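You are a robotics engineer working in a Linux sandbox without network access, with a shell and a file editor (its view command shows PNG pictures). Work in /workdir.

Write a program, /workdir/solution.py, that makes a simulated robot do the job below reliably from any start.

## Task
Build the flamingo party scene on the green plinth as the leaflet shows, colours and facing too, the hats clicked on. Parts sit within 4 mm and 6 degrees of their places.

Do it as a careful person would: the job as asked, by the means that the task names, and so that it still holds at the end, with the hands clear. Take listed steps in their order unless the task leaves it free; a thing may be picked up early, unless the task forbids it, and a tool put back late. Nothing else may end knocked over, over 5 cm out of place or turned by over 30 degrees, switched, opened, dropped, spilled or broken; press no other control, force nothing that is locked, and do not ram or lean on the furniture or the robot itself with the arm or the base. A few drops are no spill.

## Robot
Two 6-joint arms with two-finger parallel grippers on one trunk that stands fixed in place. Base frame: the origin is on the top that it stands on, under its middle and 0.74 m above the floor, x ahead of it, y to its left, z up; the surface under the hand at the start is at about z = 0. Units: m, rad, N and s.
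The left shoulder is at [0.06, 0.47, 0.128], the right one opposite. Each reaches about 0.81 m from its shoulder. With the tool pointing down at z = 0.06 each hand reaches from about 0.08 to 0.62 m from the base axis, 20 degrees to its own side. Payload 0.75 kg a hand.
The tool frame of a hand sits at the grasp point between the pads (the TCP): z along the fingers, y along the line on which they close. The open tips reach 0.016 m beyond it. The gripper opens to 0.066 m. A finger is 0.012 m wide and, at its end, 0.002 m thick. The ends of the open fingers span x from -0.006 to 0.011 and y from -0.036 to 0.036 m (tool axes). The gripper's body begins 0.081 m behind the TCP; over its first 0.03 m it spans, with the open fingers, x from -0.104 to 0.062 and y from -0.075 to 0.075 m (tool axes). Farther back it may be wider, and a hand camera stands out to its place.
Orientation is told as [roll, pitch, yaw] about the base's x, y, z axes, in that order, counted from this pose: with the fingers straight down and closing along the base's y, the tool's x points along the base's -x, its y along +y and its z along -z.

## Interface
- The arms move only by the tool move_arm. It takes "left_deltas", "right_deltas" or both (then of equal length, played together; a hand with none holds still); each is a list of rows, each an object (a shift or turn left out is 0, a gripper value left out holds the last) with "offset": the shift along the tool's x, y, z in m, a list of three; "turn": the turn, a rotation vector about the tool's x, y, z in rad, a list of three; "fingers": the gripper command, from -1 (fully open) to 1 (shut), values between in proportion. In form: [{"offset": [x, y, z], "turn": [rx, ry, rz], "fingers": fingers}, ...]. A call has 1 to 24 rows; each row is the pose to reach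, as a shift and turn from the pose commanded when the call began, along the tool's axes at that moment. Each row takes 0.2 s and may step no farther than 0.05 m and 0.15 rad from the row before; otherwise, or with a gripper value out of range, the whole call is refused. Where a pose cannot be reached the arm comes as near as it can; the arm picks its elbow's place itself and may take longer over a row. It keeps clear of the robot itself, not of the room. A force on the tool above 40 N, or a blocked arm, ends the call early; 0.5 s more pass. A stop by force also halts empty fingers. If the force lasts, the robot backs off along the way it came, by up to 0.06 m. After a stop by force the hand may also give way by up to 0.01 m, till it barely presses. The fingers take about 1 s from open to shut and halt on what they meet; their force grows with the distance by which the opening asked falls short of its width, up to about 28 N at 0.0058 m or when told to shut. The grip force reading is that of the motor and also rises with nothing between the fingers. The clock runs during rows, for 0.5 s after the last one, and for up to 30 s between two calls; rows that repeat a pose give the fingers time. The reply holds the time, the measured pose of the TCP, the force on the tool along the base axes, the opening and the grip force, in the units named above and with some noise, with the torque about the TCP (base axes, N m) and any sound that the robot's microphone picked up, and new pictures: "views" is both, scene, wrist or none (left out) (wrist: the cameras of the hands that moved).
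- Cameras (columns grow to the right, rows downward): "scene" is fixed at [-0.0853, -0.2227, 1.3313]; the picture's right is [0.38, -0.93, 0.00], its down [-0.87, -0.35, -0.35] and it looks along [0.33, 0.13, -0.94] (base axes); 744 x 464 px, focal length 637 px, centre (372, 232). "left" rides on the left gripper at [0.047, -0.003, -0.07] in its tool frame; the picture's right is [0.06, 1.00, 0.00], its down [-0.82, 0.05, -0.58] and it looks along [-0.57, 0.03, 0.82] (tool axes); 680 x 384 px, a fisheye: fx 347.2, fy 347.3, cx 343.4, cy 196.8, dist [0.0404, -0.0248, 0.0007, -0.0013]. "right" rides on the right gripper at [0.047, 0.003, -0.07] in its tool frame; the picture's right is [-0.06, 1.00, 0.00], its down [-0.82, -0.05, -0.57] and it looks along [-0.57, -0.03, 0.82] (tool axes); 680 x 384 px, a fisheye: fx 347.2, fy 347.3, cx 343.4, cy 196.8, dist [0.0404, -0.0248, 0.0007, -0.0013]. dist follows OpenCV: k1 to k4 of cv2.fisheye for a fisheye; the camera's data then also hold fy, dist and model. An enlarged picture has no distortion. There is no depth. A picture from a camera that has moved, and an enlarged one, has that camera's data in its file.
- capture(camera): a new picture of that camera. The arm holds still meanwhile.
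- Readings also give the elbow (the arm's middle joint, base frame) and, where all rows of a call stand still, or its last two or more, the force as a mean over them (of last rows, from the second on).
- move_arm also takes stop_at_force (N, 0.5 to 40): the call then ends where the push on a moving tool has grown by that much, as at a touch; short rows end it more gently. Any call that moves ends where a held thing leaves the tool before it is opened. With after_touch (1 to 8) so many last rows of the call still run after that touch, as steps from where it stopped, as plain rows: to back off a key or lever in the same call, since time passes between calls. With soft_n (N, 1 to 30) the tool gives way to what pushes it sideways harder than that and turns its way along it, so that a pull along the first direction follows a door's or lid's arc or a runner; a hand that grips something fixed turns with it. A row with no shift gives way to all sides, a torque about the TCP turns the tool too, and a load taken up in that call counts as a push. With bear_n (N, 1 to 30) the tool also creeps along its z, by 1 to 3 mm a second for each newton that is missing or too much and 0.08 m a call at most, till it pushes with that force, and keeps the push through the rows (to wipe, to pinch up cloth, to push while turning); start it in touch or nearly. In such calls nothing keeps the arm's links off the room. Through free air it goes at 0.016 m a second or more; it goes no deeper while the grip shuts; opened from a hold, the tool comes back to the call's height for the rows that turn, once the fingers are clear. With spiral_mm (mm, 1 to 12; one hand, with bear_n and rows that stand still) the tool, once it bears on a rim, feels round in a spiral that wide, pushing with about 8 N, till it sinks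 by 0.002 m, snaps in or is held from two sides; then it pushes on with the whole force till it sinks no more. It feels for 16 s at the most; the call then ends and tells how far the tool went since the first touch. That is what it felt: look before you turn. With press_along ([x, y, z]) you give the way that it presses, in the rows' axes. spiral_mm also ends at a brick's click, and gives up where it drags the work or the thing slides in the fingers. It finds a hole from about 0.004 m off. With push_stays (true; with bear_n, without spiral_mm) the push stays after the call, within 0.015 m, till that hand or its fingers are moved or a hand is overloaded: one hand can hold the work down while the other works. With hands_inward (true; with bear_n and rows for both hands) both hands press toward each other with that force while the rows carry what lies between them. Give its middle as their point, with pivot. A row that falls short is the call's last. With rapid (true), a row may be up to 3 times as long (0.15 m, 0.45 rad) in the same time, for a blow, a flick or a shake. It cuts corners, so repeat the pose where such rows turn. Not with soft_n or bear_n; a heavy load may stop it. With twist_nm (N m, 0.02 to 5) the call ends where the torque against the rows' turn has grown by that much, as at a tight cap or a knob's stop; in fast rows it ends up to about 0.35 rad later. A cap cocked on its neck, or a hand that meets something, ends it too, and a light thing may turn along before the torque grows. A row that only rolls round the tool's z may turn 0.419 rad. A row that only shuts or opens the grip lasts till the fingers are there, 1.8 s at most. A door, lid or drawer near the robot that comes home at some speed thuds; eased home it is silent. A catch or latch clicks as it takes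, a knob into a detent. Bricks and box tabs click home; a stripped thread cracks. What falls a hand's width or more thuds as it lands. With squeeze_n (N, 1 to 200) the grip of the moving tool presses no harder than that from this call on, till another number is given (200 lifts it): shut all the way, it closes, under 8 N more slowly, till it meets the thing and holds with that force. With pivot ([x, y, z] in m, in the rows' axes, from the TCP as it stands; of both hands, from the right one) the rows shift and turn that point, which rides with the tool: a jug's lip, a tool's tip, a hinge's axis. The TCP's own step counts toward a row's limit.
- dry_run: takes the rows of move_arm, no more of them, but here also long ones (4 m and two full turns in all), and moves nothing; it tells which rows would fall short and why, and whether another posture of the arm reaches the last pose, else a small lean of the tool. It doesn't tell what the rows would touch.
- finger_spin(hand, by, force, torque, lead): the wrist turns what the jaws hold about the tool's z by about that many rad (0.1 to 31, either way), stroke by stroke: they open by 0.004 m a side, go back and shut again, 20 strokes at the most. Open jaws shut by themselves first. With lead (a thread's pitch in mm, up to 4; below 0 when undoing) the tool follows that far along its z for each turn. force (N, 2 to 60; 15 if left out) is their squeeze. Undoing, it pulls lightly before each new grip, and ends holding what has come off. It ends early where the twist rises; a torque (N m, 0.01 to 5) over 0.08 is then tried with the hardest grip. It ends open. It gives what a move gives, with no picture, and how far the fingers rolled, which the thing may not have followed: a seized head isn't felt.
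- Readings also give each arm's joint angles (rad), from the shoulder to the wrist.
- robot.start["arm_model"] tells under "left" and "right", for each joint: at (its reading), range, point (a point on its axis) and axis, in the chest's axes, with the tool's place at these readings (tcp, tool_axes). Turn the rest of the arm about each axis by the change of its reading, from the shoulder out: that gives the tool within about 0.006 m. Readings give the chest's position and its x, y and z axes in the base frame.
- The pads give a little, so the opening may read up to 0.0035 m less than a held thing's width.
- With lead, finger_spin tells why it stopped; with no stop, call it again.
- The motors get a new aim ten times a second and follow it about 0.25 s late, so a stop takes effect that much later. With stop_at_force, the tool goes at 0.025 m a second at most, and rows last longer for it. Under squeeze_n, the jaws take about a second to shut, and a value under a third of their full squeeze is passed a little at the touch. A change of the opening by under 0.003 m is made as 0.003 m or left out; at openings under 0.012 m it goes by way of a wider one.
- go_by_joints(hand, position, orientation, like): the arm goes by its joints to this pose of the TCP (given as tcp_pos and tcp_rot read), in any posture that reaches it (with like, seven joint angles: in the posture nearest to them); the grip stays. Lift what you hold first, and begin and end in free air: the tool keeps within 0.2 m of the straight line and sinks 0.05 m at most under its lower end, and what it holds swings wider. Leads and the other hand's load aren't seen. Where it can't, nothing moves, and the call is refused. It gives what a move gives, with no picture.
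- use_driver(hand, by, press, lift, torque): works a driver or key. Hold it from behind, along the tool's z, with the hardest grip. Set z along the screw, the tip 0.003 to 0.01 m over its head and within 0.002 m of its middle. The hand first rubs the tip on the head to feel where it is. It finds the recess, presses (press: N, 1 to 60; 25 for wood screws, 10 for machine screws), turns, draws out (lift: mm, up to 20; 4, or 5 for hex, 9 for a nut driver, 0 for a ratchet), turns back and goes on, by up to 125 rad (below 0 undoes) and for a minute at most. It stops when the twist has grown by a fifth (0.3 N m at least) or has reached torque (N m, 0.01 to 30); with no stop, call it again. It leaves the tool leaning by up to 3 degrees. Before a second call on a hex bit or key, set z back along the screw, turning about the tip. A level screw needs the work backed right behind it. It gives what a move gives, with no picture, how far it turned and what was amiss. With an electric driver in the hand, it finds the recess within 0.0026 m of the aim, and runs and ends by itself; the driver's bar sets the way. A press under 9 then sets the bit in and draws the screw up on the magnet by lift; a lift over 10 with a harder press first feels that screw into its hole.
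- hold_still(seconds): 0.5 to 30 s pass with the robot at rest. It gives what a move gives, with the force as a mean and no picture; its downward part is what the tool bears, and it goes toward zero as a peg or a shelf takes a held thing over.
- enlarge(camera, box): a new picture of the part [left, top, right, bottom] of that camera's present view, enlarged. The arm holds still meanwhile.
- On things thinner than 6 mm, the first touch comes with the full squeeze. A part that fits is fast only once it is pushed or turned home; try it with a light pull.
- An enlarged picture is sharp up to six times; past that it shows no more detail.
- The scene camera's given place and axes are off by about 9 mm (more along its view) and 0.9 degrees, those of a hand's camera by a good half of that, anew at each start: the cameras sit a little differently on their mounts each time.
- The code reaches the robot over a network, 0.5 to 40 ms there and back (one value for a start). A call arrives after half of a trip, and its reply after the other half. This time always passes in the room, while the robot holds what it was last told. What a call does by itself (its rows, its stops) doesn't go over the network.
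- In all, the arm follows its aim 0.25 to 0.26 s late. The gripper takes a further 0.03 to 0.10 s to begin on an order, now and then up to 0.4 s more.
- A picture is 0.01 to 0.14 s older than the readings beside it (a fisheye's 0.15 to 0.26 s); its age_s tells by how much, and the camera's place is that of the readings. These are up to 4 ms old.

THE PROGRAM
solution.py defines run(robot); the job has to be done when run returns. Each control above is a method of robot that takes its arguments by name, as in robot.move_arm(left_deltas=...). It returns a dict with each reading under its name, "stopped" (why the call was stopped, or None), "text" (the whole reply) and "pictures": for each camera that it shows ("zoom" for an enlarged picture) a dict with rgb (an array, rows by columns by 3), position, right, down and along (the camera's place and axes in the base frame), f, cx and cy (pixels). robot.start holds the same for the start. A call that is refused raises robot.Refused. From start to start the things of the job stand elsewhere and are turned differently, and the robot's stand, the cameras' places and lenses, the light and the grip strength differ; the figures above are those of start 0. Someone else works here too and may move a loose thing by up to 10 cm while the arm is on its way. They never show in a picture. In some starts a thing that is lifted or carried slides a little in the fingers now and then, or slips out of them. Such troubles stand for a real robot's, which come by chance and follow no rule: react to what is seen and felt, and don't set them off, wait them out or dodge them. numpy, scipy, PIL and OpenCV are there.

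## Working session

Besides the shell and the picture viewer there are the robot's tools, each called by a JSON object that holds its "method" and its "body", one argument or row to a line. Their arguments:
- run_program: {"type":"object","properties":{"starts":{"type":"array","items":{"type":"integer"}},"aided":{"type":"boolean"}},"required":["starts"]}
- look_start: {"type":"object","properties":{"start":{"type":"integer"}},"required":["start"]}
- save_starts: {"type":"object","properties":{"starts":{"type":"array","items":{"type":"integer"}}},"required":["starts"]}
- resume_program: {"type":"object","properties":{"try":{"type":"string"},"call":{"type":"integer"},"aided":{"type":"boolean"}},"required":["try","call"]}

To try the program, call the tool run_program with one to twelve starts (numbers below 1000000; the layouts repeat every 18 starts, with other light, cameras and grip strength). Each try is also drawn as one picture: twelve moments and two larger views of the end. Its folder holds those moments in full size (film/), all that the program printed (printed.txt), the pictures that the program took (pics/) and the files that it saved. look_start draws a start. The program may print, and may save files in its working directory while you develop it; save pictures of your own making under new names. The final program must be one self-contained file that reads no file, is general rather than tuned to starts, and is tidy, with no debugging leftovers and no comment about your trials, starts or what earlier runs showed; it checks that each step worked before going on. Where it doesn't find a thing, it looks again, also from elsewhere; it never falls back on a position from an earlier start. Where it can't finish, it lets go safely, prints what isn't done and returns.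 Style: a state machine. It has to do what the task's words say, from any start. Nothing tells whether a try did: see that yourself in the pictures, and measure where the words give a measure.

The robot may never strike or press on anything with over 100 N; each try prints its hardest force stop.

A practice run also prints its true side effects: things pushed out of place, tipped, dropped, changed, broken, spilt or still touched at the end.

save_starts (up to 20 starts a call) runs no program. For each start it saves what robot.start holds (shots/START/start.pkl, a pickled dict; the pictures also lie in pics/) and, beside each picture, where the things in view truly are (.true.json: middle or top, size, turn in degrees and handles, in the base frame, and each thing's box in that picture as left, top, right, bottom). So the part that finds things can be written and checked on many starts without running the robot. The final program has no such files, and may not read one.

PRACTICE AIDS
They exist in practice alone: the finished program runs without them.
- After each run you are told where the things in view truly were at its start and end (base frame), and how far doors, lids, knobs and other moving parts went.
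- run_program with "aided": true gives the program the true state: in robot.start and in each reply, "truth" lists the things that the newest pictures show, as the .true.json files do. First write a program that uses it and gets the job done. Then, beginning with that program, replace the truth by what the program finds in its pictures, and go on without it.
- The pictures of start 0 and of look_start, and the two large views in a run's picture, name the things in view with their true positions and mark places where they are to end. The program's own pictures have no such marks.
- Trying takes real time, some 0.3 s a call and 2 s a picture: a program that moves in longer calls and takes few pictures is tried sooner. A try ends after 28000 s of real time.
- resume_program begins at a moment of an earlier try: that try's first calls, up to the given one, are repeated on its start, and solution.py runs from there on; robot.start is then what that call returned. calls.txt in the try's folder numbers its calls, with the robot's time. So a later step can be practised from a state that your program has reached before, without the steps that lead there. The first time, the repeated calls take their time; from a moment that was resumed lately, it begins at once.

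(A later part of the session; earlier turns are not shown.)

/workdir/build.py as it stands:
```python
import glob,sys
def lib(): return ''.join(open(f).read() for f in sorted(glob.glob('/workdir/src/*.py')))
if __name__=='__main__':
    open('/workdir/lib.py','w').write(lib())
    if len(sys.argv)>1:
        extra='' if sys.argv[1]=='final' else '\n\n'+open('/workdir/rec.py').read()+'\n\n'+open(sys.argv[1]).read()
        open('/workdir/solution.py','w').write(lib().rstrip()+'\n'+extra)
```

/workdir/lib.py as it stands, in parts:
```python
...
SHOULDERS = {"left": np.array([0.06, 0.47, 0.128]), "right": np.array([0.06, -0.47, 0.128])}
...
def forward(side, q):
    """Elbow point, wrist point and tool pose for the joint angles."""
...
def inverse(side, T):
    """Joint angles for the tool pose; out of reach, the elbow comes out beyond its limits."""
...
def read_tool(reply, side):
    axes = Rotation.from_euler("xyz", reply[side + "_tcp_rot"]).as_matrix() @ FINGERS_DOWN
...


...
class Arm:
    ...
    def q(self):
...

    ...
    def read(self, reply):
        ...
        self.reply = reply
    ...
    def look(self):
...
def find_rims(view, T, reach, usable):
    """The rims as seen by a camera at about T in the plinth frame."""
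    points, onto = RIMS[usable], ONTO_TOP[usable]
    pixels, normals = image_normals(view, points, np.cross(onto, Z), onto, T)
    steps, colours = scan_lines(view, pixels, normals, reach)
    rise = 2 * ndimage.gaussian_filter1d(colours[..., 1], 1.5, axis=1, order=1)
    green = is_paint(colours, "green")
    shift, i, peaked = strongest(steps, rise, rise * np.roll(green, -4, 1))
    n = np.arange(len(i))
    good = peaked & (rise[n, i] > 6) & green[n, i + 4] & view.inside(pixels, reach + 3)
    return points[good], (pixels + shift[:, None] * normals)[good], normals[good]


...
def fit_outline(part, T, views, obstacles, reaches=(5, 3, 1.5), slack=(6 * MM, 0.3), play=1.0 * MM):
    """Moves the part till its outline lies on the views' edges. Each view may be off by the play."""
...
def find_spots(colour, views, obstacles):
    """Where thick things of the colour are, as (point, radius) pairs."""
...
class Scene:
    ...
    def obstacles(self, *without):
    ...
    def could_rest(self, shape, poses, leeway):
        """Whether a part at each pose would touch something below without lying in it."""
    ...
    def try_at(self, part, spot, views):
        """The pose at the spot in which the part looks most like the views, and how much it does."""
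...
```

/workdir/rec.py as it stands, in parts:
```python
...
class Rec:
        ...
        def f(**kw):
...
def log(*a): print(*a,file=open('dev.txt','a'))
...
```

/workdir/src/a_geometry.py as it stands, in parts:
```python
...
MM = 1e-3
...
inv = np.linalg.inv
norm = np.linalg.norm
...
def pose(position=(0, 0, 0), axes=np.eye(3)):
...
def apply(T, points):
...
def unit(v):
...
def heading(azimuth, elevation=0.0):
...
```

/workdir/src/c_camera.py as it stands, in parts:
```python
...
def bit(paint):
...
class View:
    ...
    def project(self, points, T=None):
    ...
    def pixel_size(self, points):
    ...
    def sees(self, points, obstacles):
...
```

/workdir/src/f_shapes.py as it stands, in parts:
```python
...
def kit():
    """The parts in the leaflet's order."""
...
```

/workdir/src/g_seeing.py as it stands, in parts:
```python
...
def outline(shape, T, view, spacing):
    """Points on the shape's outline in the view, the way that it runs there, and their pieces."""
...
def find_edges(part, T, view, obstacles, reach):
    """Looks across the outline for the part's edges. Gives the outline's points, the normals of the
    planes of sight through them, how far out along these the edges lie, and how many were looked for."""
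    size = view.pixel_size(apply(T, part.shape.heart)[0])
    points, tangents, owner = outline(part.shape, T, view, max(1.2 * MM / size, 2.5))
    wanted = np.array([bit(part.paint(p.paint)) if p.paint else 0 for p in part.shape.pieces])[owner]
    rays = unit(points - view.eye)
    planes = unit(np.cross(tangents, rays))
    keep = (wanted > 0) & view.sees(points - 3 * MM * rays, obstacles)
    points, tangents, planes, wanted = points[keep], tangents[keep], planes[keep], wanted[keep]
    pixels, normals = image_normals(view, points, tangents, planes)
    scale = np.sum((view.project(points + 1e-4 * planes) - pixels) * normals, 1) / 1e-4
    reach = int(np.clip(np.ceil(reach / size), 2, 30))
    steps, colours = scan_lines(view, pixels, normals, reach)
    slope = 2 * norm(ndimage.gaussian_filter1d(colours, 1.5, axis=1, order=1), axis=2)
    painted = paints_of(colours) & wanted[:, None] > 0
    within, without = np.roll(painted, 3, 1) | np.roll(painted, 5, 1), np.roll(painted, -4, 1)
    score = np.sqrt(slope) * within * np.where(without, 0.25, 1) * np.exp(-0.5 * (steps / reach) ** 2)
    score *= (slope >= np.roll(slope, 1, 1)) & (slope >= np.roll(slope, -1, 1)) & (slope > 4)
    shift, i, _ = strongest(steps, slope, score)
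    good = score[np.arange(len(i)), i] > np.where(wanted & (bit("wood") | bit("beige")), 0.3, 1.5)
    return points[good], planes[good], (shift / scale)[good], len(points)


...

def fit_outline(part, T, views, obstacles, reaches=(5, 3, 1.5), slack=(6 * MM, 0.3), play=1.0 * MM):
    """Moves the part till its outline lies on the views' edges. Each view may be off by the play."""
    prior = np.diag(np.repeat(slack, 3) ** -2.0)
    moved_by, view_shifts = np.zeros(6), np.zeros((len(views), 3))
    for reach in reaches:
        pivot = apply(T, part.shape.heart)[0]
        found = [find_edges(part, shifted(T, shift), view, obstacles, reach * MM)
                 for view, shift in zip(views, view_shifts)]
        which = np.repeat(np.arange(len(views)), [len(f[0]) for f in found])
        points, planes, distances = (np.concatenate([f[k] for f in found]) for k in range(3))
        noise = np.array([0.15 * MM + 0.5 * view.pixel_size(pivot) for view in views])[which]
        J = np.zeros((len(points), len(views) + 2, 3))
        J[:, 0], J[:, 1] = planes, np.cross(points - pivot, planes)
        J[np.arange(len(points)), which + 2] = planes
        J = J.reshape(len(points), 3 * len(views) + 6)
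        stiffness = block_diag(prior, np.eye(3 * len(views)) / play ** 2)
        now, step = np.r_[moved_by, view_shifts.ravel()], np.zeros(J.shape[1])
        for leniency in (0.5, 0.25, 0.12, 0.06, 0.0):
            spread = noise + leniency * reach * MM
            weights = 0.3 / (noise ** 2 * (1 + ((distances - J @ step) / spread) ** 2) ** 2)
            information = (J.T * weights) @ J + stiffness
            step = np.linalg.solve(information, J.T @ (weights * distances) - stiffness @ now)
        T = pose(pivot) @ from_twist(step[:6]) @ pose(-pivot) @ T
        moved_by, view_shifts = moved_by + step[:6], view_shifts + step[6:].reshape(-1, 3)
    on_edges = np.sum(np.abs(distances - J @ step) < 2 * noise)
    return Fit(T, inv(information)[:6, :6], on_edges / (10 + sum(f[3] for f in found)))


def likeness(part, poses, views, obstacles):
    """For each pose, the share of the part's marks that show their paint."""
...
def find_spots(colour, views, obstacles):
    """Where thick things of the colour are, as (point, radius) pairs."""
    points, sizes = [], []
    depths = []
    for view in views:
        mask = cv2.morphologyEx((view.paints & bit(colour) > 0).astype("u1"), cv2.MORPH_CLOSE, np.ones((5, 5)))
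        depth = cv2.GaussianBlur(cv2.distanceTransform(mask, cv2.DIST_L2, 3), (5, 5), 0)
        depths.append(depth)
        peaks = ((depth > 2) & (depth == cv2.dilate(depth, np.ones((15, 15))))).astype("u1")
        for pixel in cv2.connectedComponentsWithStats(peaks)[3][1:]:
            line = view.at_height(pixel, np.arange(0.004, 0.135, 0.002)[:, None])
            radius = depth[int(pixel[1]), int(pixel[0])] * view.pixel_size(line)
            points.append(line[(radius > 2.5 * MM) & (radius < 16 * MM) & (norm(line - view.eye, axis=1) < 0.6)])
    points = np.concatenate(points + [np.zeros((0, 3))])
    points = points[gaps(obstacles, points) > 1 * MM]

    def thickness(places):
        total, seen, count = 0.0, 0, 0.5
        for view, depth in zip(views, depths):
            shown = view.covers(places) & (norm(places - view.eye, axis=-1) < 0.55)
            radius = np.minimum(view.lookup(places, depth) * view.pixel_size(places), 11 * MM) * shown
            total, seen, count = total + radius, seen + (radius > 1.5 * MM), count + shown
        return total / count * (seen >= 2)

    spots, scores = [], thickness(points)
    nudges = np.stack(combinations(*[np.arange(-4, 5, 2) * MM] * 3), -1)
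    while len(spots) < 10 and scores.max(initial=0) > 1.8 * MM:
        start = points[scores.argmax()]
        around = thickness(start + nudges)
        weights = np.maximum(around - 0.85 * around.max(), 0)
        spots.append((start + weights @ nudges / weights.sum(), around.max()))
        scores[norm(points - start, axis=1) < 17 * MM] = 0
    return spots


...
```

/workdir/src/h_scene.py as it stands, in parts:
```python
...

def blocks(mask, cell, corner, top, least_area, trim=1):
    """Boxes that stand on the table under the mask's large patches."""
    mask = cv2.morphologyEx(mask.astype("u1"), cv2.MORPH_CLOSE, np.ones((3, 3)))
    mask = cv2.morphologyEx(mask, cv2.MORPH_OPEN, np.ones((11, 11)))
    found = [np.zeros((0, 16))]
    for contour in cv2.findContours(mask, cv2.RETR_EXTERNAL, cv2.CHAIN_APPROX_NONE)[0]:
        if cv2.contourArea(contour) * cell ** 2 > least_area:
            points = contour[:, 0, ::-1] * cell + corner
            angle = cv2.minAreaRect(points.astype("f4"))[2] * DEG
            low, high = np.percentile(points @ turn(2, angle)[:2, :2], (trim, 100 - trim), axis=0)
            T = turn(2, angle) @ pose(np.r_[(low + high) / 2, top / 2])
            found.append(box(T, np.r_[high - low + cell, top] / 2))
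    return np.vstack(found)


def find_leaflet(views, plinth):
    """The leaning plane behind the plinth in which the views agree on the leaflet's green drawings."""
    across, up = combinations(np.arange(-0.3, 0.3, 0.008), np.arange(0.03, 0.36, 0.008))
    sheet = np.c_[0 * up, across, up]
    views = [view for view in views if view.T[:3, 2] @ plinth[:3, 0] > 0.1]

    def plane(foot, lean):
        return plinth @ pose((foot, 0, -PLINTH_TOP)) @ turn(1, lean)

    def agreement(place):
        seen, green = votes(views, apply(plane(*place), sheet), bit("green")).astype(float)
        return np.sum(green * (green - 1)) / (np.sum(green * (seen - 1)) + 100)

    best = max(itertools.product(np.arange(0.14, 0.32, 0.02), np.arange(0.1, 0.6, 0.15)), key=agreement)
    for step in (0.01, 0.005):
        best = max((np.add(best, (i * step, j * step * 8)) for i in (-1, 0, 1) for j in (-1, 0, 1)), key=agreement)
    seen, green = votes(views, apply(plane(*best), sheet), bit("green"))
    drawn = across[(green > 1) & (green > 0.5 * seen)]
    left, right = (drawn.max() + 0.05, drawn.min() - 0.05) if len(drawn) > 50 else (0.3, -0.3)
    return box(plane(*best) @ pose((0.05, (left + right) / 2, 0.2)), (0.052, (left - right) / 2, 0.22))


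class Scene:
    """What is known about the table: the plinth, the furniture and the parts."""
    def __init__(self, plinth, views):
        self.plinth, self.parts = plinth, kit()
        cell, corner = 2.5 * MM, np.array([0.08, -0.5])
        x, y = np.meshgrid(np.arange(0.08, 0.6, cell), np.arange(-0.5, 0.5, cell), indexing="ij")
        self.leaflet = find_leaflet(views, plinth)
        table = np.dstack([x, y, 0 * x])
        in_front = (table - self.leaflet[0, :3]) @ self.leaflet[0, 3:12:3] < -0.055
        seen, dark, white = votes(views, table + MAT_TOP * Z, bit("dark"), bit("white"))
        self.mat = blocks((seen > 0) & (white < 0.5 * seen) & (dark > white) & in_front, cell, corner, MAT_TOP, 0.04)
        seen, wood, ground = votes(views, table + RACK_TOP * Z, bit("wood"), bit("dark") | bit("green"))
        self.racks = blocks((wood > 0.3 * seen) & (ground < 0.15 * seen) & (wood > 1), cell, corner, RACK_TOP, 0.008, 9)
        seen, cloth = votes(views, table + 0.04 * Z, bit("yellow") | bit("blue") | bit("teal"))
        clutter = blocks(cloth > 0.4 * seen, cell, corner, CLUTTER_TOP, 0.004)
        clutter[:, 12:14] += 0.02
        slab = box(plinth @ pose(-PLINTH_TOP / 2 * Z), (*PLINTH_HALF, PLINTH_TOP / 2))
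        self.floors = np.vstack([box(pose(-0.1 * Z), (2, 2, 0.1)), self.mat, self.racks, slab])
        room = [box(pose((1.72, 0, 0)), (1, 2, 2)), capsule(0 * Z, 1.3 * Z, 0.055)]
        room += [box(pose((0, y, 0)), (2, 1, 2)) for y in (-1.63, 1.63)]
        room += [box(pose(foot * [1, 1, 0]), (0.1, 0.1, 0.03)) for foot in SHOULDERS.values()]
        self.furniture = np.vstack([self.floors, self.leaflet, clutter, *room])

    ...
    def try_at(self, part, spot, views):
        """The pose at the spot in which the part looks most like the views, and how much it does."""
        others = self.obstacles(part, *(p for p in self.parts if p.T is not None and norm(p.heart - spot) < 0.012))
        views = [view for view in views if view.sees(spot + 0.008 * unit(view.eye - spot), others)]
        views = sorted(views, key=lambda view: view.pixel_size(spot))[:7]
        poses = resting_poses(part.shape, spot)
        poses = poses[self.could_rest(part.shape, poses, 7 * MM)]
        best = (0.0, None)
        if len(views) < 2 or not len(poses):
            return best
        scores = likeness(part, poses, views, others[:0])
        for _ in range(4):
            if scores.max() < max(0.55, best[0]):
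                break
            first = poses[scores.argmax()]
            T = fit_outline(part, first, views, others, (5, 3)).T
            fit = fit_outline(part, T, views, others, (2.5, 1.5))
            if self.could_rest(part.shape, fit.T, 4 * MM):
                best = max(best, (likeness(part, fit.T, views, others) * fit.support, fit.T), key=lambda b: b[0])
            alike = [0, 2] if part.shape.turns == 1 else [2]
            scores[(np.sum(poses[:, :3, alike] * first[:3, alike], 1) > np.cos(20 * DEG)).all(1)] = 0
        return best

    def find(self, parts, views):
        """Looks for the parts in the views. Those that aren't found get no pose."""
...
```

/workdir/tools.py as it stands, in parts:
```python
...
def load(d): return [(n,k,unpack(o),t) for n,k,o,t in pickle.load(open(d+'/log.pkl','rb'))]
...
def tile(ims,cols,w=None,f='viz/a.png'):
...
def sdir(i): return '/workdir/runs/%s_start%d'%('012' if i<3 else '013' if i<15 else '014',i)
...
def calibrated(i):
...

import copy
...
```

```bash
cd /workdir
python3 - <<'E'
p='/workdir/src/h_scene.py';s=open(p).read()
s=s.replace('(green > 0.7 * seen)','(green > 0.5 * seen)').replace('drawn.max() + 0.04, drawn.min() - 0.04','drawn.max() + 0.05, drawn.min() - 0.05')
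s=s.replace('''(7, 93), axis=0)''','''(trim, 100 - trim), axis=0)''').replace('top, least_area):','top, least_area, trim=1):').replace('RACK_TOP, 0.008)','RACK_TOP, 0.008, 9)')
open(p,'w').write(s)
p='/workdir/tools.py';s=open(p).read()
s+='''
import copy
def scene_of(i,fresh=False):
    A,V,P,tr=calibrated(i);f='/workdir/cache/scene%d.pkl'%i
    if fresh or not os.path.exists(f):
        S=Scene(P,V);pickle.dump({k:v for k,v in S.__dict__.items() if k!='parts'},open(f,'wb'))
    S=Scene.__new__(Scene);S.__dict__.update(pickle.load(open(f,'rb')));S.parts=kit()
    g='/workdir/cache/parts%d.pkl'%i
    if os.path.exists(g):
        for p,T in zip(S.parts,pickle.load(open(g,'rb'))): p.T=T
    return A,V,S,tr
def overlay(v,parts,crop=None,size=300,T=None):
    """draws outlines; crop=(point,half metres)"""
    im=v.rgb;o=np.zeros(2);k=1.
    if crop is not None:
        c=v.project(crop[0]);h=crop[1]/v.pixel_size(crop[0]);o=c-h;k=size/(2*h)
        im=cv2.warpAffine(im,np.array([[k,0,-k*o[0]],[0,k,-k*o[1]]]),(size,size),flags=cv2.INTER_CUBIC)
    im=im.copy()
    for p in parts:
        if p.T is None and T is None: continue
        pts=outline(p.shape,p.T if T is None else T,v,4/k)[0]
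        for u in (v.project(pts)-o)*k:
            if abs(u).max()<5000: cv2.circle(im,(int(u[0]*8),int(u[1]*8)),7,(255,0,0) if p.colour in('teal','blue','beige','purple') else (0,0,255),-1,cv2.LINE_AA,3)
    return im[::-1,::-1]
'''
open(p,'w').write(s)
E
cat > find_test.py <<'E'
from tools import *
for i in map(int,sys.argv[1:]):
    A,V,S,tr=scene_of(i);t=time.time()
    S.find(S.parts,V);out=[]
    pickle.dump([p.T for p in S.parts],open('cache/parts%d.pkl'%i,'wb'))
    G=pose((.3125-.05*(i in(13,16)),-.045,.026))@inv(S.plinth)
    for p in S.parts:
        nm=p.colour[:2]+p.shape.kind[:2].upper()
        if p.T is None: out.append(nm+' NONE');continue
        T=G@p.T;c=apply(T,(p.shape.corners.max(0)+p.shape.corners.min(0))/2)[0]
        ds=[(norm(c-t_['centre']),t_['tilt']) for t_ in tr if p.shape.kind in t_['name']];d,tl=min(ds+[(9,0)])
        tilt=np.degrees(np.arccos(T[2,2]))
        if p.score<.5 or (d>.004 and not(p.shape.kind=='hat' and d>.02)) or (abs(tilt-tl)>7 and d<.02): out.append('%s s%.2f d%.0f t%.0f/%d'%(nm,p.score,d*1000,tilt,tl))
    print(i,round(time.time()-t,1),' | '.join(out),flush=True)
E
export OMP_NUM_THREADS=1 OPENBLAS_NUM_THREADS=1; (python3 find_test.py 0 1 2 3 4 5 6 7 8 > a.txt 2>&1 & python3 find_test.py 9 10 11 12 13 14 15 16 17 > b.txt 2>&1; wait); cat a.txt b.txt
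```

```text
0 13.1 tePR s0.47 d4 t8/0 | blPR NONE | orFL NONE | beBA NONE
1 12.1 tePR s0.32 d3 t2/0 | beBA NONE
2 12.0 orFL NONE | yeHA NONE | beBA NONE
3 13.1 piSH s0.49 d3 t82/82 | orFL NONE | yeHA NONE | beBA NONE
4 14.2 tePR s0.36 d8 t3/0 | blPR NONE | beBA NONE
5 13.6 yeSH s0.51 d24 t53/0 | orFL NONE | beBA NONE
6 11.4 tePR NONE | blPR NONE | orFL NONE | yeHA NONE | beBA NONE
7 14.7 tePR s0.31 d2 t0/0 | orFL NONE | beBA NONE
8 13.9 blPR NONE | orFL NONE | beBA NONE
9 12.5 tePR NONE | blPR NONE | beBA NONE
10 11.8 tePR NONE | blPR s0.31 d4 t22/0 | yeHA NONE | beBA NONE
11 12.0 tePR NONE | piSH s0.49 d25 t58/0 | orFL NONE | beBA NONE
12 12.5 orFL NONE | beBA NONE
13 10.8 tePR NONE | blPR NONE | piSH s0.62 d4 t9/0 | orSH s0.71 d7 t98/82 | yeHA NONE | beBA NONE
14 14.6 blPR NONE | yeHA NONE | beBA NONE
15 12.1 tePR NONE | blPR s0.48 d0 t1/0 | orFL NONE | beBA NONE
16 13.0 tePR NONE | beBA NONE
17 13.7 tePR s0.30 d5 t24/0 | orFL NONE | beBA NONE
```

```bash
cd /workdir && cat > t.py <<'E'
from tools import *
ims=[]
for i,names in((6,('teal present','blue present','orange flamingo','yellow hat')),(5,('yellow short balloon',))):
  A,V,S,tr=scene_of(i)
  for p in S.parts:
    if str(p) not in names: continue
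    spots=find_spots(p.colour,V,S.furniture)
    print(p,[(np.round(s*1000).astype(int).tolist(),round(r*1000,1)) for s,r in spots])
    print([t['centre'] for t in tr if p.shape.kind in t['name']])
    T0=p.T;p.T=None
    res=[S.try_at(p,s,V) for s,r in spots];print([round(r[0],2) for r in res])
    k=int(np.argmax([r[0] for r in res]));T=res[k][1];s=spots[k][0]
    if p.shape.kind=='hat': s=[x for x,r in spots if x[1]>0.03 and x[2]<.02];s=s[0] if s else np.array([.22,.2,.01])
    if T is None: T=pose(s-p.shape.heart)
    vs=sorted([v for v in V if v.sees(s+.008*unit(v.eye-s),S.furniture)],key=lambda v:v.pixel_size(s))[:6]
    ims+=[overlay(v,[p],(s,p.shape.height*.8),250,T) for v in vs]+[np.zeros((250,250,3))]*(6-len(vs))
tile(ims,6)
E
python3 t.py
```

```text
teal present [([224, 173, 15], np.float64(7.1)), ([198, -392, 4], np.float64(3.4)), ([224, 164, 24], np.float64(3.5)), ([202, -353, 31], np.float64(2.1)), ([199, -395, 21], np.float64(1.9))]
[[0.202, -0.386, 0.014], [0.133, -0.163, 0.014]]
[0.0, np.float64(0.18), 0.0, np.float64(0.07), np.float64(0.09)]
blue present [([130, -166, 4], np.float64(3.6)), ([133, -155, 15], np.float64(3.1))]
[[0.202, -0.386, 0.014], [0.133, -0.163, 0.014]]
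[0.0, np.float64(0.13)]
orange flamingo [([285, -283, 16], np.float64(9.4)), ([463, -304, 110], np.float64(8.5)), ([422, 139, 71], np.float64(5.3)), ([284, -274, 25], np.float64(6.2)), ([423, 151, 30], np.float64(4.6)), ([424, 151, 50], np.float64(4.5)), ([473, -308, 101], np.float64(4.9)), ([425, 165, 61], np.float64(3.7)), ([424, 139, 97], np.float64(3.6)), ([454, -301, 117], np.float64(5.5))]
[[0.427, 0.23, 0.067], [0.427, 0.15, 0.061]]
[0.0, 0.0, 0.0, 0.0, 0.0, 0.0, 0.0, 0.0, 0.0, 0.0]
yellow hat [([474, 29, 17], np.float64(9.6)), ([372, 417, 87], np.float64(9.3)), ([363, 405, 98], np.float64(9.2)), ([255, 386, 101], np.float64(9.4)), ([353, 393, 107], np.float64(9.0)), ([270, 372, 84], np.float64(9.6)), ([254, 396, 87], np.float64(9.7)), ([465, -223, 110], np.float64(8.5)), ([363, 380, 83], np.float64(10.0)), ([375, 234, 32], np.float64(7.8))]
[[0.235, 0.285, 0.011]]
[np.float64(0.35), 0.0, 0.0, 0.0, 0.0, 0.0, 0.0, 0.0, 0.0, np.float64(0.29)]
yellow short balloon [([322, 391, 92], np.float64(9.4)), ([341, -264, 70], np.float64(9.4)), ([297, 346, 131], np.float64(9.1)), ([467, -221, 111], np.float64(8.2)), ([370, 421, 88], np.float64(8.7)), ([374, 236, 35], np.float64(7.7)), ([317, 353, 85], np.float64(7.9)), ([228, 272, 13], np.float64(7.3)), ([362, 410, 98], np.float64(8.6)), ([315, 379, 104], np.float64(7.3))]
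[[0.505, -0.356, 0.012], [0.302, -0.266, 0.013], [0.342, -0.265, 0.045], [0.46, 0.026, 0.013]]
[0.0, np.float64(0.51), 0.0, 0.0, 0.0, np.float64(0.3), 0.0, np.float64(0.23), 0.0, 0.0]
```

View /workdir/viz/a.png

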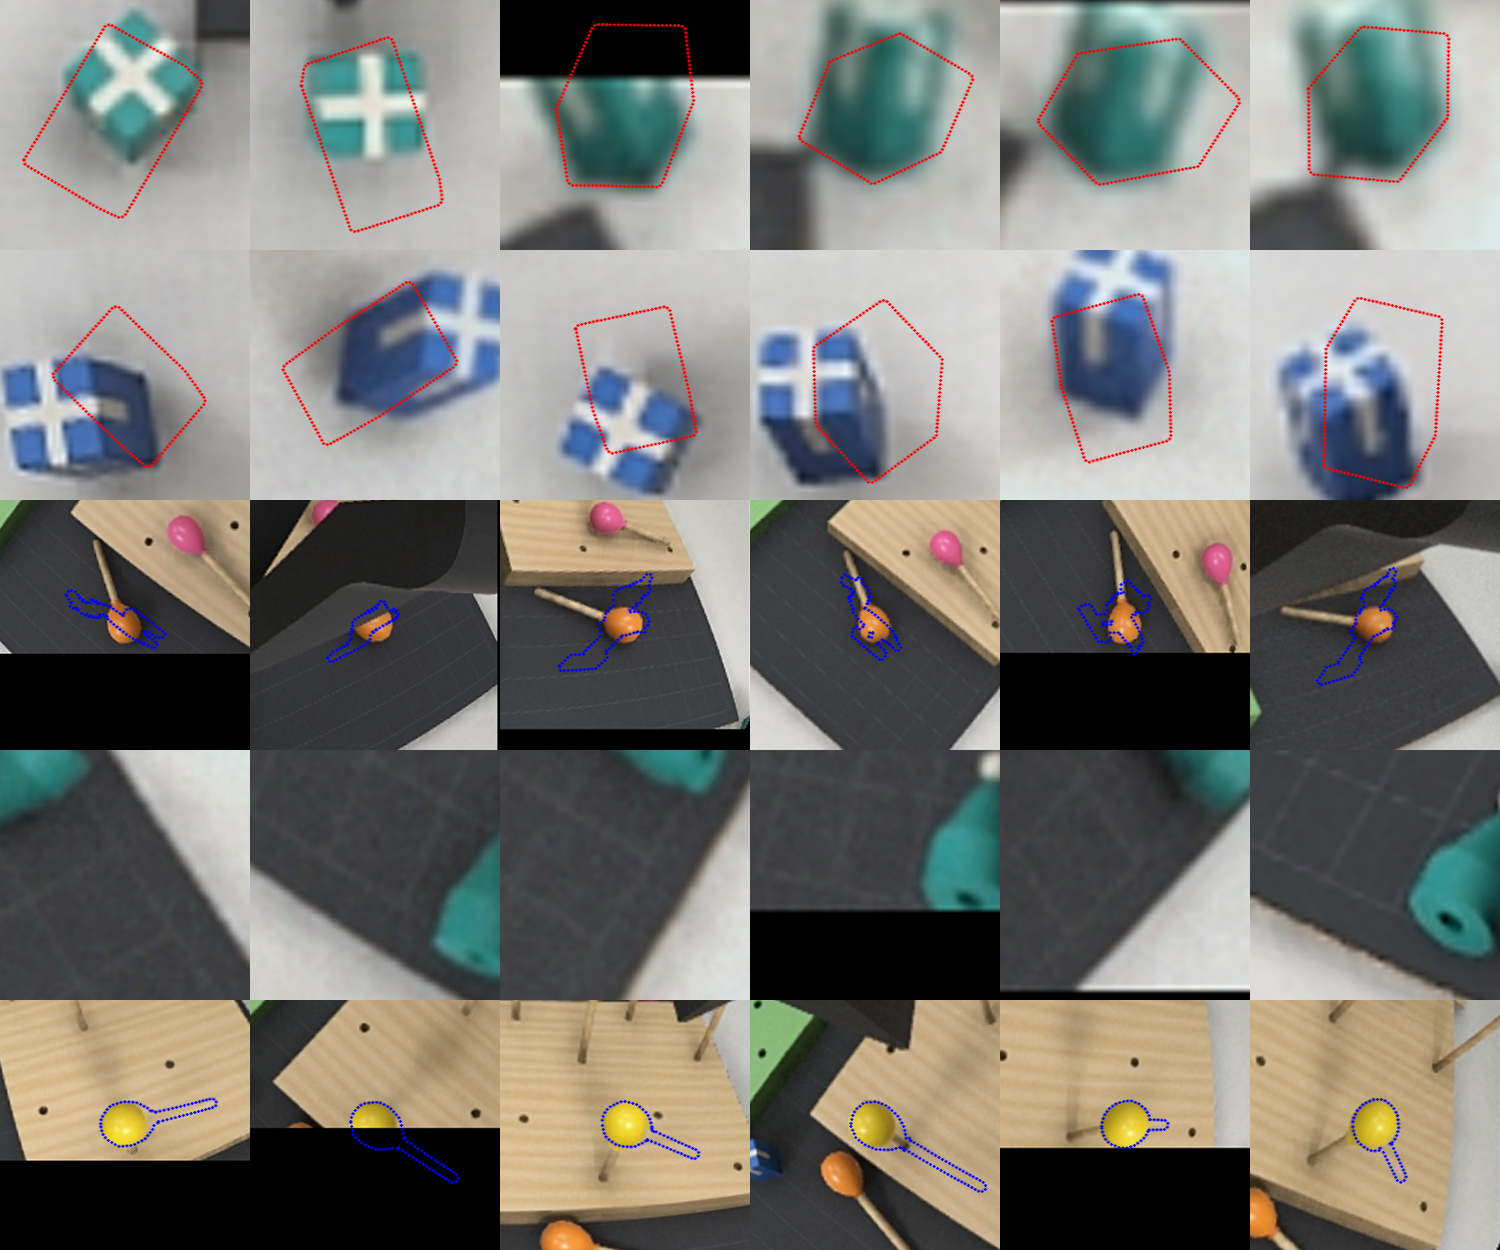

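```bash
cd /workdir && python3 - <<'E'
p='/workdir/src/g_seeing.py';s=open(p).read()
s=s.replace('''    points, sizes = [], []
    depths = []
    for view in views:
        mask = cv2.morphologyEx((view.paints & bit(colour) > 0).astype("u1"), cv2.MORPH_CLOSE, np.ones((5, 5)))
''','''    points, depths = [np.zeros((0, 3))], []
    for view in views:
        ribbon = int(view.lens["f"] / (34 if colour in ("teal", "blue") else 70)) | 1
        mask = cv2.medianBlur((view.paints & bit(colour) > 0).astype("u1"), 3)
        mask = cv2.morphologyEx(mask, cv2.MORPH_CLOSE, np.ones((ribbon, ribbon)))
        cv2.drawContours(mask, cv2.findContours(mask, cv2.RETR_EXTERNAL, cv2.CHAIN_APPROX_SIMPLE)[0], -1, 1, -1)
''')
s=s.replace('np.concatenate(points + [np.zeros((0, 3))])','np.concatenate(points)')
s=s.replace('len(spots) < 10','len(spots) < 12').replace('< 17 * MM] = 0','< 19 * MM] = 0')
s=s.replace('''slack=(6 * MM, 0.3), play=1.0 * MM):''','''slack=(6 * MM, 0.15), play=1.0 * MM):''')
s=s.replace('''    good = score[np.arange(len(i)), i] > np.where(wanted & (bit("wood") | bit("beige")), 0.3, 1.5)
    return points[good], planes[good], (shift / scale)[good], len(points)''','''    n = np.arange(len(i))
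    good = score[n, i] > np.where(wanted & (bit("wood") | bit("beige")), 0.3, 1.5)
    clarity = np.where(without[n, i], np.minimum(slope[n, i] / 20, 1), 1)
    return points[good], planes[good], (shift / scale)[good], clarity[good], len(points)''')
s=s.replace('''planes of sight through them, how far out along these the edges lie, and how many were looked for."""''','''planes of sight through them, how far along these the edges lie, how clear they are, and the count."""''')
s=s.replace('points, planes, distances = (np.concatenate([f[k] for f in found]) for k in range(3))','points, planes, distances, clarity = (np.concatenate([f[k] for f in found]) for k in range(4))')
s=s.replace('weights = 0.3 / (','weights = 0.3 * clarity / (').replace('np.sum(np.abs(distances - J @ step) < 2 * noise)','clarity @ (np.abs(distances - J @ step) < 2 * noise)').replace('f[3] for f in found','f[4] for f in found')
open(p,'w').write(s)
p='/workdir/src/h_scene.py';s=open(p).read()
s=s.replace('85 * MM','135 * MM')
s=s.replace('scores = likeness(part, poses, views, others[:0])','scores = likeness(part, poses, views, self.floors) + 0.1 * (poses[:, 2, 2] > 0.99)')
s=s.replace('first, views, others, (5, 3)).T','first, views, others, (6, 4, 3), (5 * MM, 0.07)).T')
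open(p,'w').write(s)
E
rm cache/scene*; export OMP_NUM_THREADS=1 OPENBLAS_NUM_THREADS=1; (python3 find_test.py 0 1 2 3 4 5 6 7 8 > a.txt 2>&1 & python3 find_test.py 9 10 11 12 13 14 15 16 17 > b.txt 2>&1; wait); cat a.txt b.txt
```

```text
0 18.7 beBA NONE
1 21.3 beBA NONE
2 19.1 yeHA s0.76 d1 t93/103 | beBA NONE
3 19.5 piSH s0.48 d3 t82/82 | beBA NONE
4 20.3 beBA NONE
5 21.9 yeSH s0.40 d24 t53/0 | beBA NONE
6 18.6 tePR NONE | beBA NONE
7 18.2 tePR s0.43 d1 t0/0 | beBA NONE
8 19.7 beBA NONE
9 20.7 beBA NONE
10 20.4 tePR NONE | yeHA s0.74 d2 t89/103 | beBA NONE
11 19.0 beBA NONE
12 18.9 beBA NONE
13 16.5 tePR NONE | beBA NONE
14 21.3 beBA NONE
15 22.6 tePR s0.45 d1 t1/0 | blPR s0.48 d0 t1/0 | beBA NONE
16 18.6 orSH s0.61 d8 t99/82 | beBA NONE
17 20.7 beBA NONE
```

```bash
cd /workdir && cat > t.py <<'E'
from tools import *
ims=[]
for i,names in((6,('teal present',)),(13,('teal present',)),(5,('yellow short balloon',)),(16,('orange short balloon',)),(2,('yellow hat',))):
  A,V,S,tr=scene_of(i)
  for p in S.parts:
    if str(p) not in names: continue
    spots=find_spots(p.colour,V,S.furniture)
    T0=p.T;p.T=None
    res=[S.try_at(p,s,V) for s,r in spots];print(p,[(np.round(s*1000).astype(int).tolist(),round(float(r*1000),1),round(float(x[0]),2)) for (s,r),x in zip(spots,res)][:5])
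    print([t['centre'] for t in tr if p.shape.kind in t['name']])
    k=int(np.argmax([r[0] for r in res]));T=res[k][1];s=spots[k][0]
    if T0 is not None: T=T0;s=apply(T,p.shape.heart)[0]
    if T is None: T=pose(s-p.shape.heart)
    vs=sorted([v for v in V if v.sees(s+.008*unit(v.eye-s),S.furniture)],key=lambda v:v.pixel_size(s))[:6]
    if i==5:
        U=pose(s-p.shape.heart);print(S.could_rest(p.shape,U,.007),likeness(p,U,vs,S.floors));f=fit_outline(p,U,vs,S.obstacles(p));print(f.support,f.T[:3,3],likeness(p,f.T,vs,S.floors));T=f.T
    ims+=[overlay(v,[p],(s,p.shape.height*.8),220,T) for v in vs]+[np.zeros((220,220,3))]*(6-len(vs))
tile(ims,6)
E
python3 t.py
```

```text
teal present [([224, 173, 15], 7.0, 0.0), ([199, -387, 9], 5.2, 0.22), ([199, -388, 28], 4.0, 0.1), ([225, 162, 25], 3.2, 0.0)]
[[0.202, -0.386, 0.014], [0.133, -0.163, 0.014]]
teal present [([23, 74, 8], 5.6, 0.0), ([30, 82, 20], 3.5, 0.0)]
[[0.243, -0.452, 0.014], [0.176, -0.073, 0.02]]
yellow short balloon [([341, -264, 70], 9.4, 0.4), ([467, -221, 111], 8.2, 0.0), ([374, 236, 35], 7.7, 0.18), ([228, 272, 13], 7.1, 0.28), ([370, 223, 44], 7.1, 0.3)]
[[0.505, -0.356, 0.012], [0.302, -0.266, 0.013], [0.342, -0.265, 0.045], [0.46, 0.026, 0.013]]
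True 0.7790697674418605
0.86606216 [ 0.34 -0.26  0.01] 0.7558139534883721
orange short balloon [([323, -282, 32], 9.6, 0.61), ([424, -302, 111], 8.6, 0.0), ([387, 152, 62], 6.8, 0.14), ([386, 152, 32], 4.7, 0.15), ([383, 143, 74], 5.6, 0.12)]
[[0.459, -0.391, 0.007], [0.31, -0.308, 0.029], [0.393, -0.191, 0.013], [0.404, -0.138, 0.013]]
yellow hat [([463, -93, 17], 9.8, 0.32), ([472, -216, 110], 8.6, 0.0), ([377, 241, 32], 8.1, 0.29), ([373, 229, 41], 7.6, 0.2), ([186, 131, 8], 6.3, 0.76)]
[[0.185, 0.119, 0.006]]
```

View /workdir/viz/a.png

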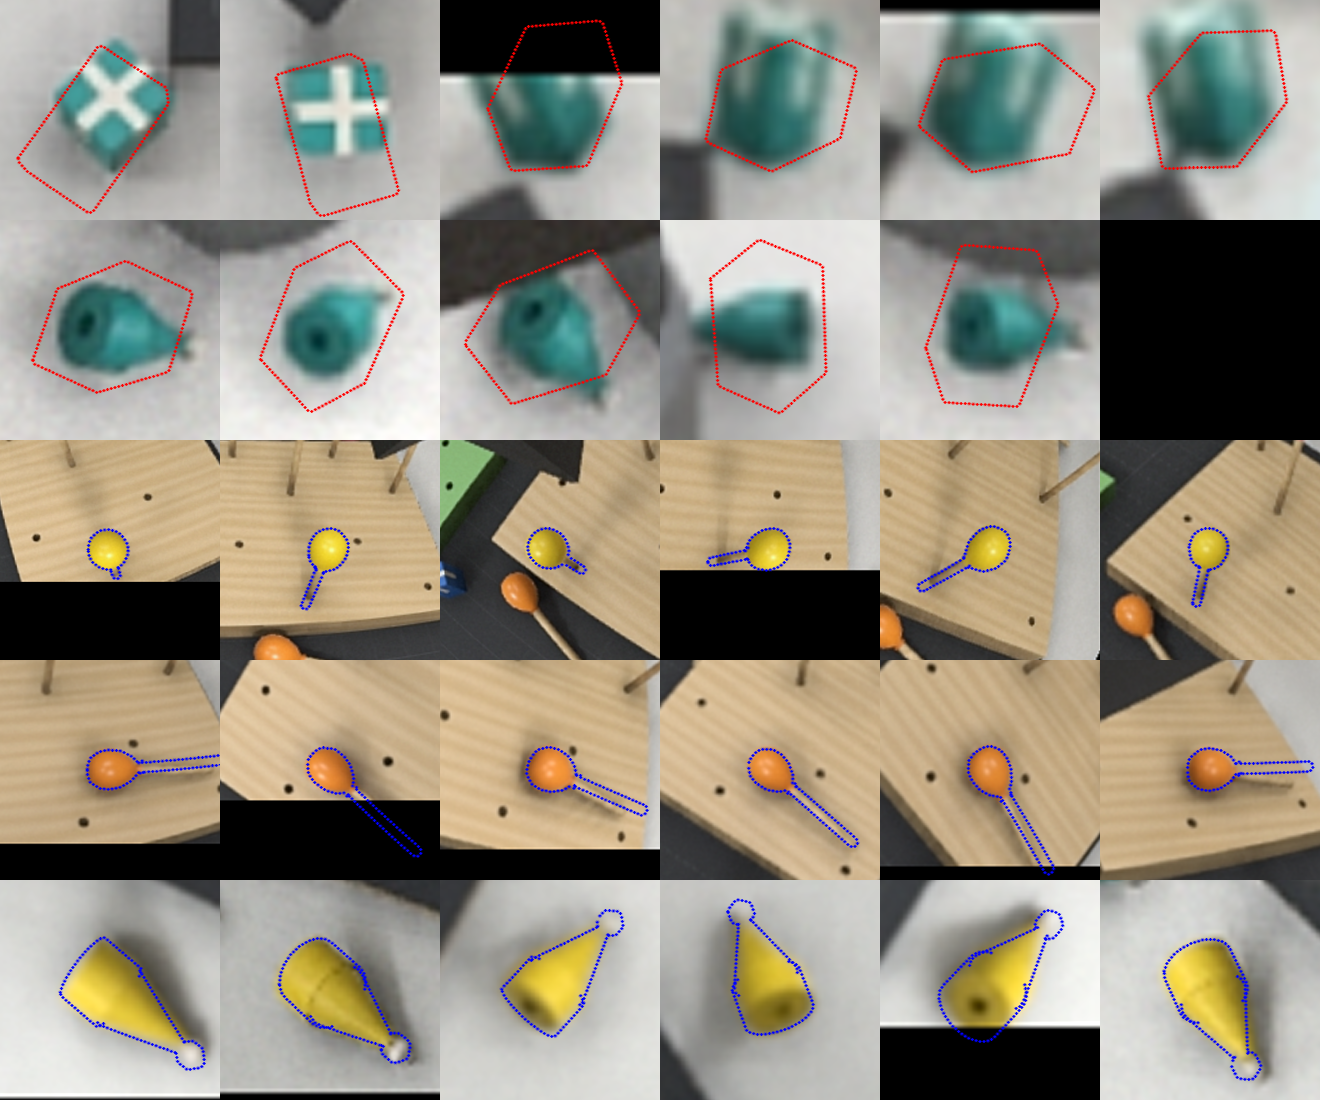

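```bash
cd /workdir
sed -i 's/+ 0.1 \* (poses\[:, 2, 2\] > 0.99)/+ 0.3 * (poses[:, 2, 2] > 0.99)/' src/h_scene.py
cat > t.py <<'E'
from tools import *
D=[]
for i in range(18):
    L=pickle.load(open(sdir(i)+'/log.pkl','rb'));prev={}
    for n,k,o,t in L:
        if n!='move_arm': continue
        s='left' if 'left_deltas' in k else 'right';q=inverse(s,read_tool(o,s))
        if 'aim' in o and s in prev: D.append((i,s=='left',o['aim']-q,q-prev[s],q))
        prev[s]=q
def loads(q):
    e,w,T=forward('left',q);sh=SHOULDERS['left'];h=heading(q[...,0]);c=T[...,:3,3]-.11*T[...,:3,2]
    r=lambda a,b:np.sum((a-b)*h,-1)
    return r(e,sh),r(w,e),r(c,w)
I=np.array([d[0]*2+d[1] for d in D]);lag=np.array([d[2] for d in D])*1000;dq=np.array([d[3] for d in D]);Q=np.array([d[4] for d in D]);a,b,c=loads(Q)
for j in range(6):
    for sg in(1,-1):
        k=dq[:,j]*sg>.06;F=np.c_[np.ones(len(a)),a,b,c][k][:,:4 if j in(1,2) else 1];y=lag[k,j]
        x=np.linalg.lstsq(F,y,rcond=None)[0];r=y-F@x;m=np.array([r[I[k]==i].mean() for i in range(36) if (I[k]==i).any()])
        print(j,sg,k.sum(),'mean %.1f'%y.mean(),x,'sd %.2f'%r.std(),'between arms sd %.2f'%m.std(), 'range',m.min().round(1),m.max().round(1))
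E
python3 t.py
```

```text
0 1 211 mean 3.4 [3.41] sd 3.10 between arms sd 1.18 range -1.7 3.3
0 -1 216 mean -2.8 [-2.78] sd 2.98 between arms sd 1.50 range -3.4 2.9
1 1 213 mean -2.6 [-24.75 -17.97  80.53  -4.69] sd 3.44 between arms sd 1.32 range -2.3 3.3
1 -1 162 mean -26.1 [ 157.35  -77.8  -618.68 -106.75] sd 3.35 between arms sd 1.73 range -3.3 4.2
2 1 198 mean 0.1 [-235.69  -16.48  792.76   41.26] sd 4.48 between arms sd 1.94 range -3.6 4.1
2 -1 216 mean -14.2 [  8.91  -9.84 -73.72 -34.29] sd 6.05 between arms sd 2.50 range -5.8 4.3
3 1 162 mean 2.9 [2.86] sd 2.98 between arms sd 1.83 range -2.6 4.0
3 -1 180 mean -3.2 [-3.16] sd 2.71 between arms sd 1.57 range -3.8 3.0
4 1 252 mean 4.0 [4.01] sd 4.13 between arms sd 1.51 range -3.0 3.0
4 -1 150 mean -3.3 [-3.32] sd 3.60 between arms sd 1.66 range -2.8 3.9
5 1 234 mean 4.1 [4.06] sd 3.78 between arms sd 1.53 range -3.2 4.4
5 -1 216 mean -3.2 [-3.16] sd 3.57 between arms sd 1.64 range -4.3 2.9
```

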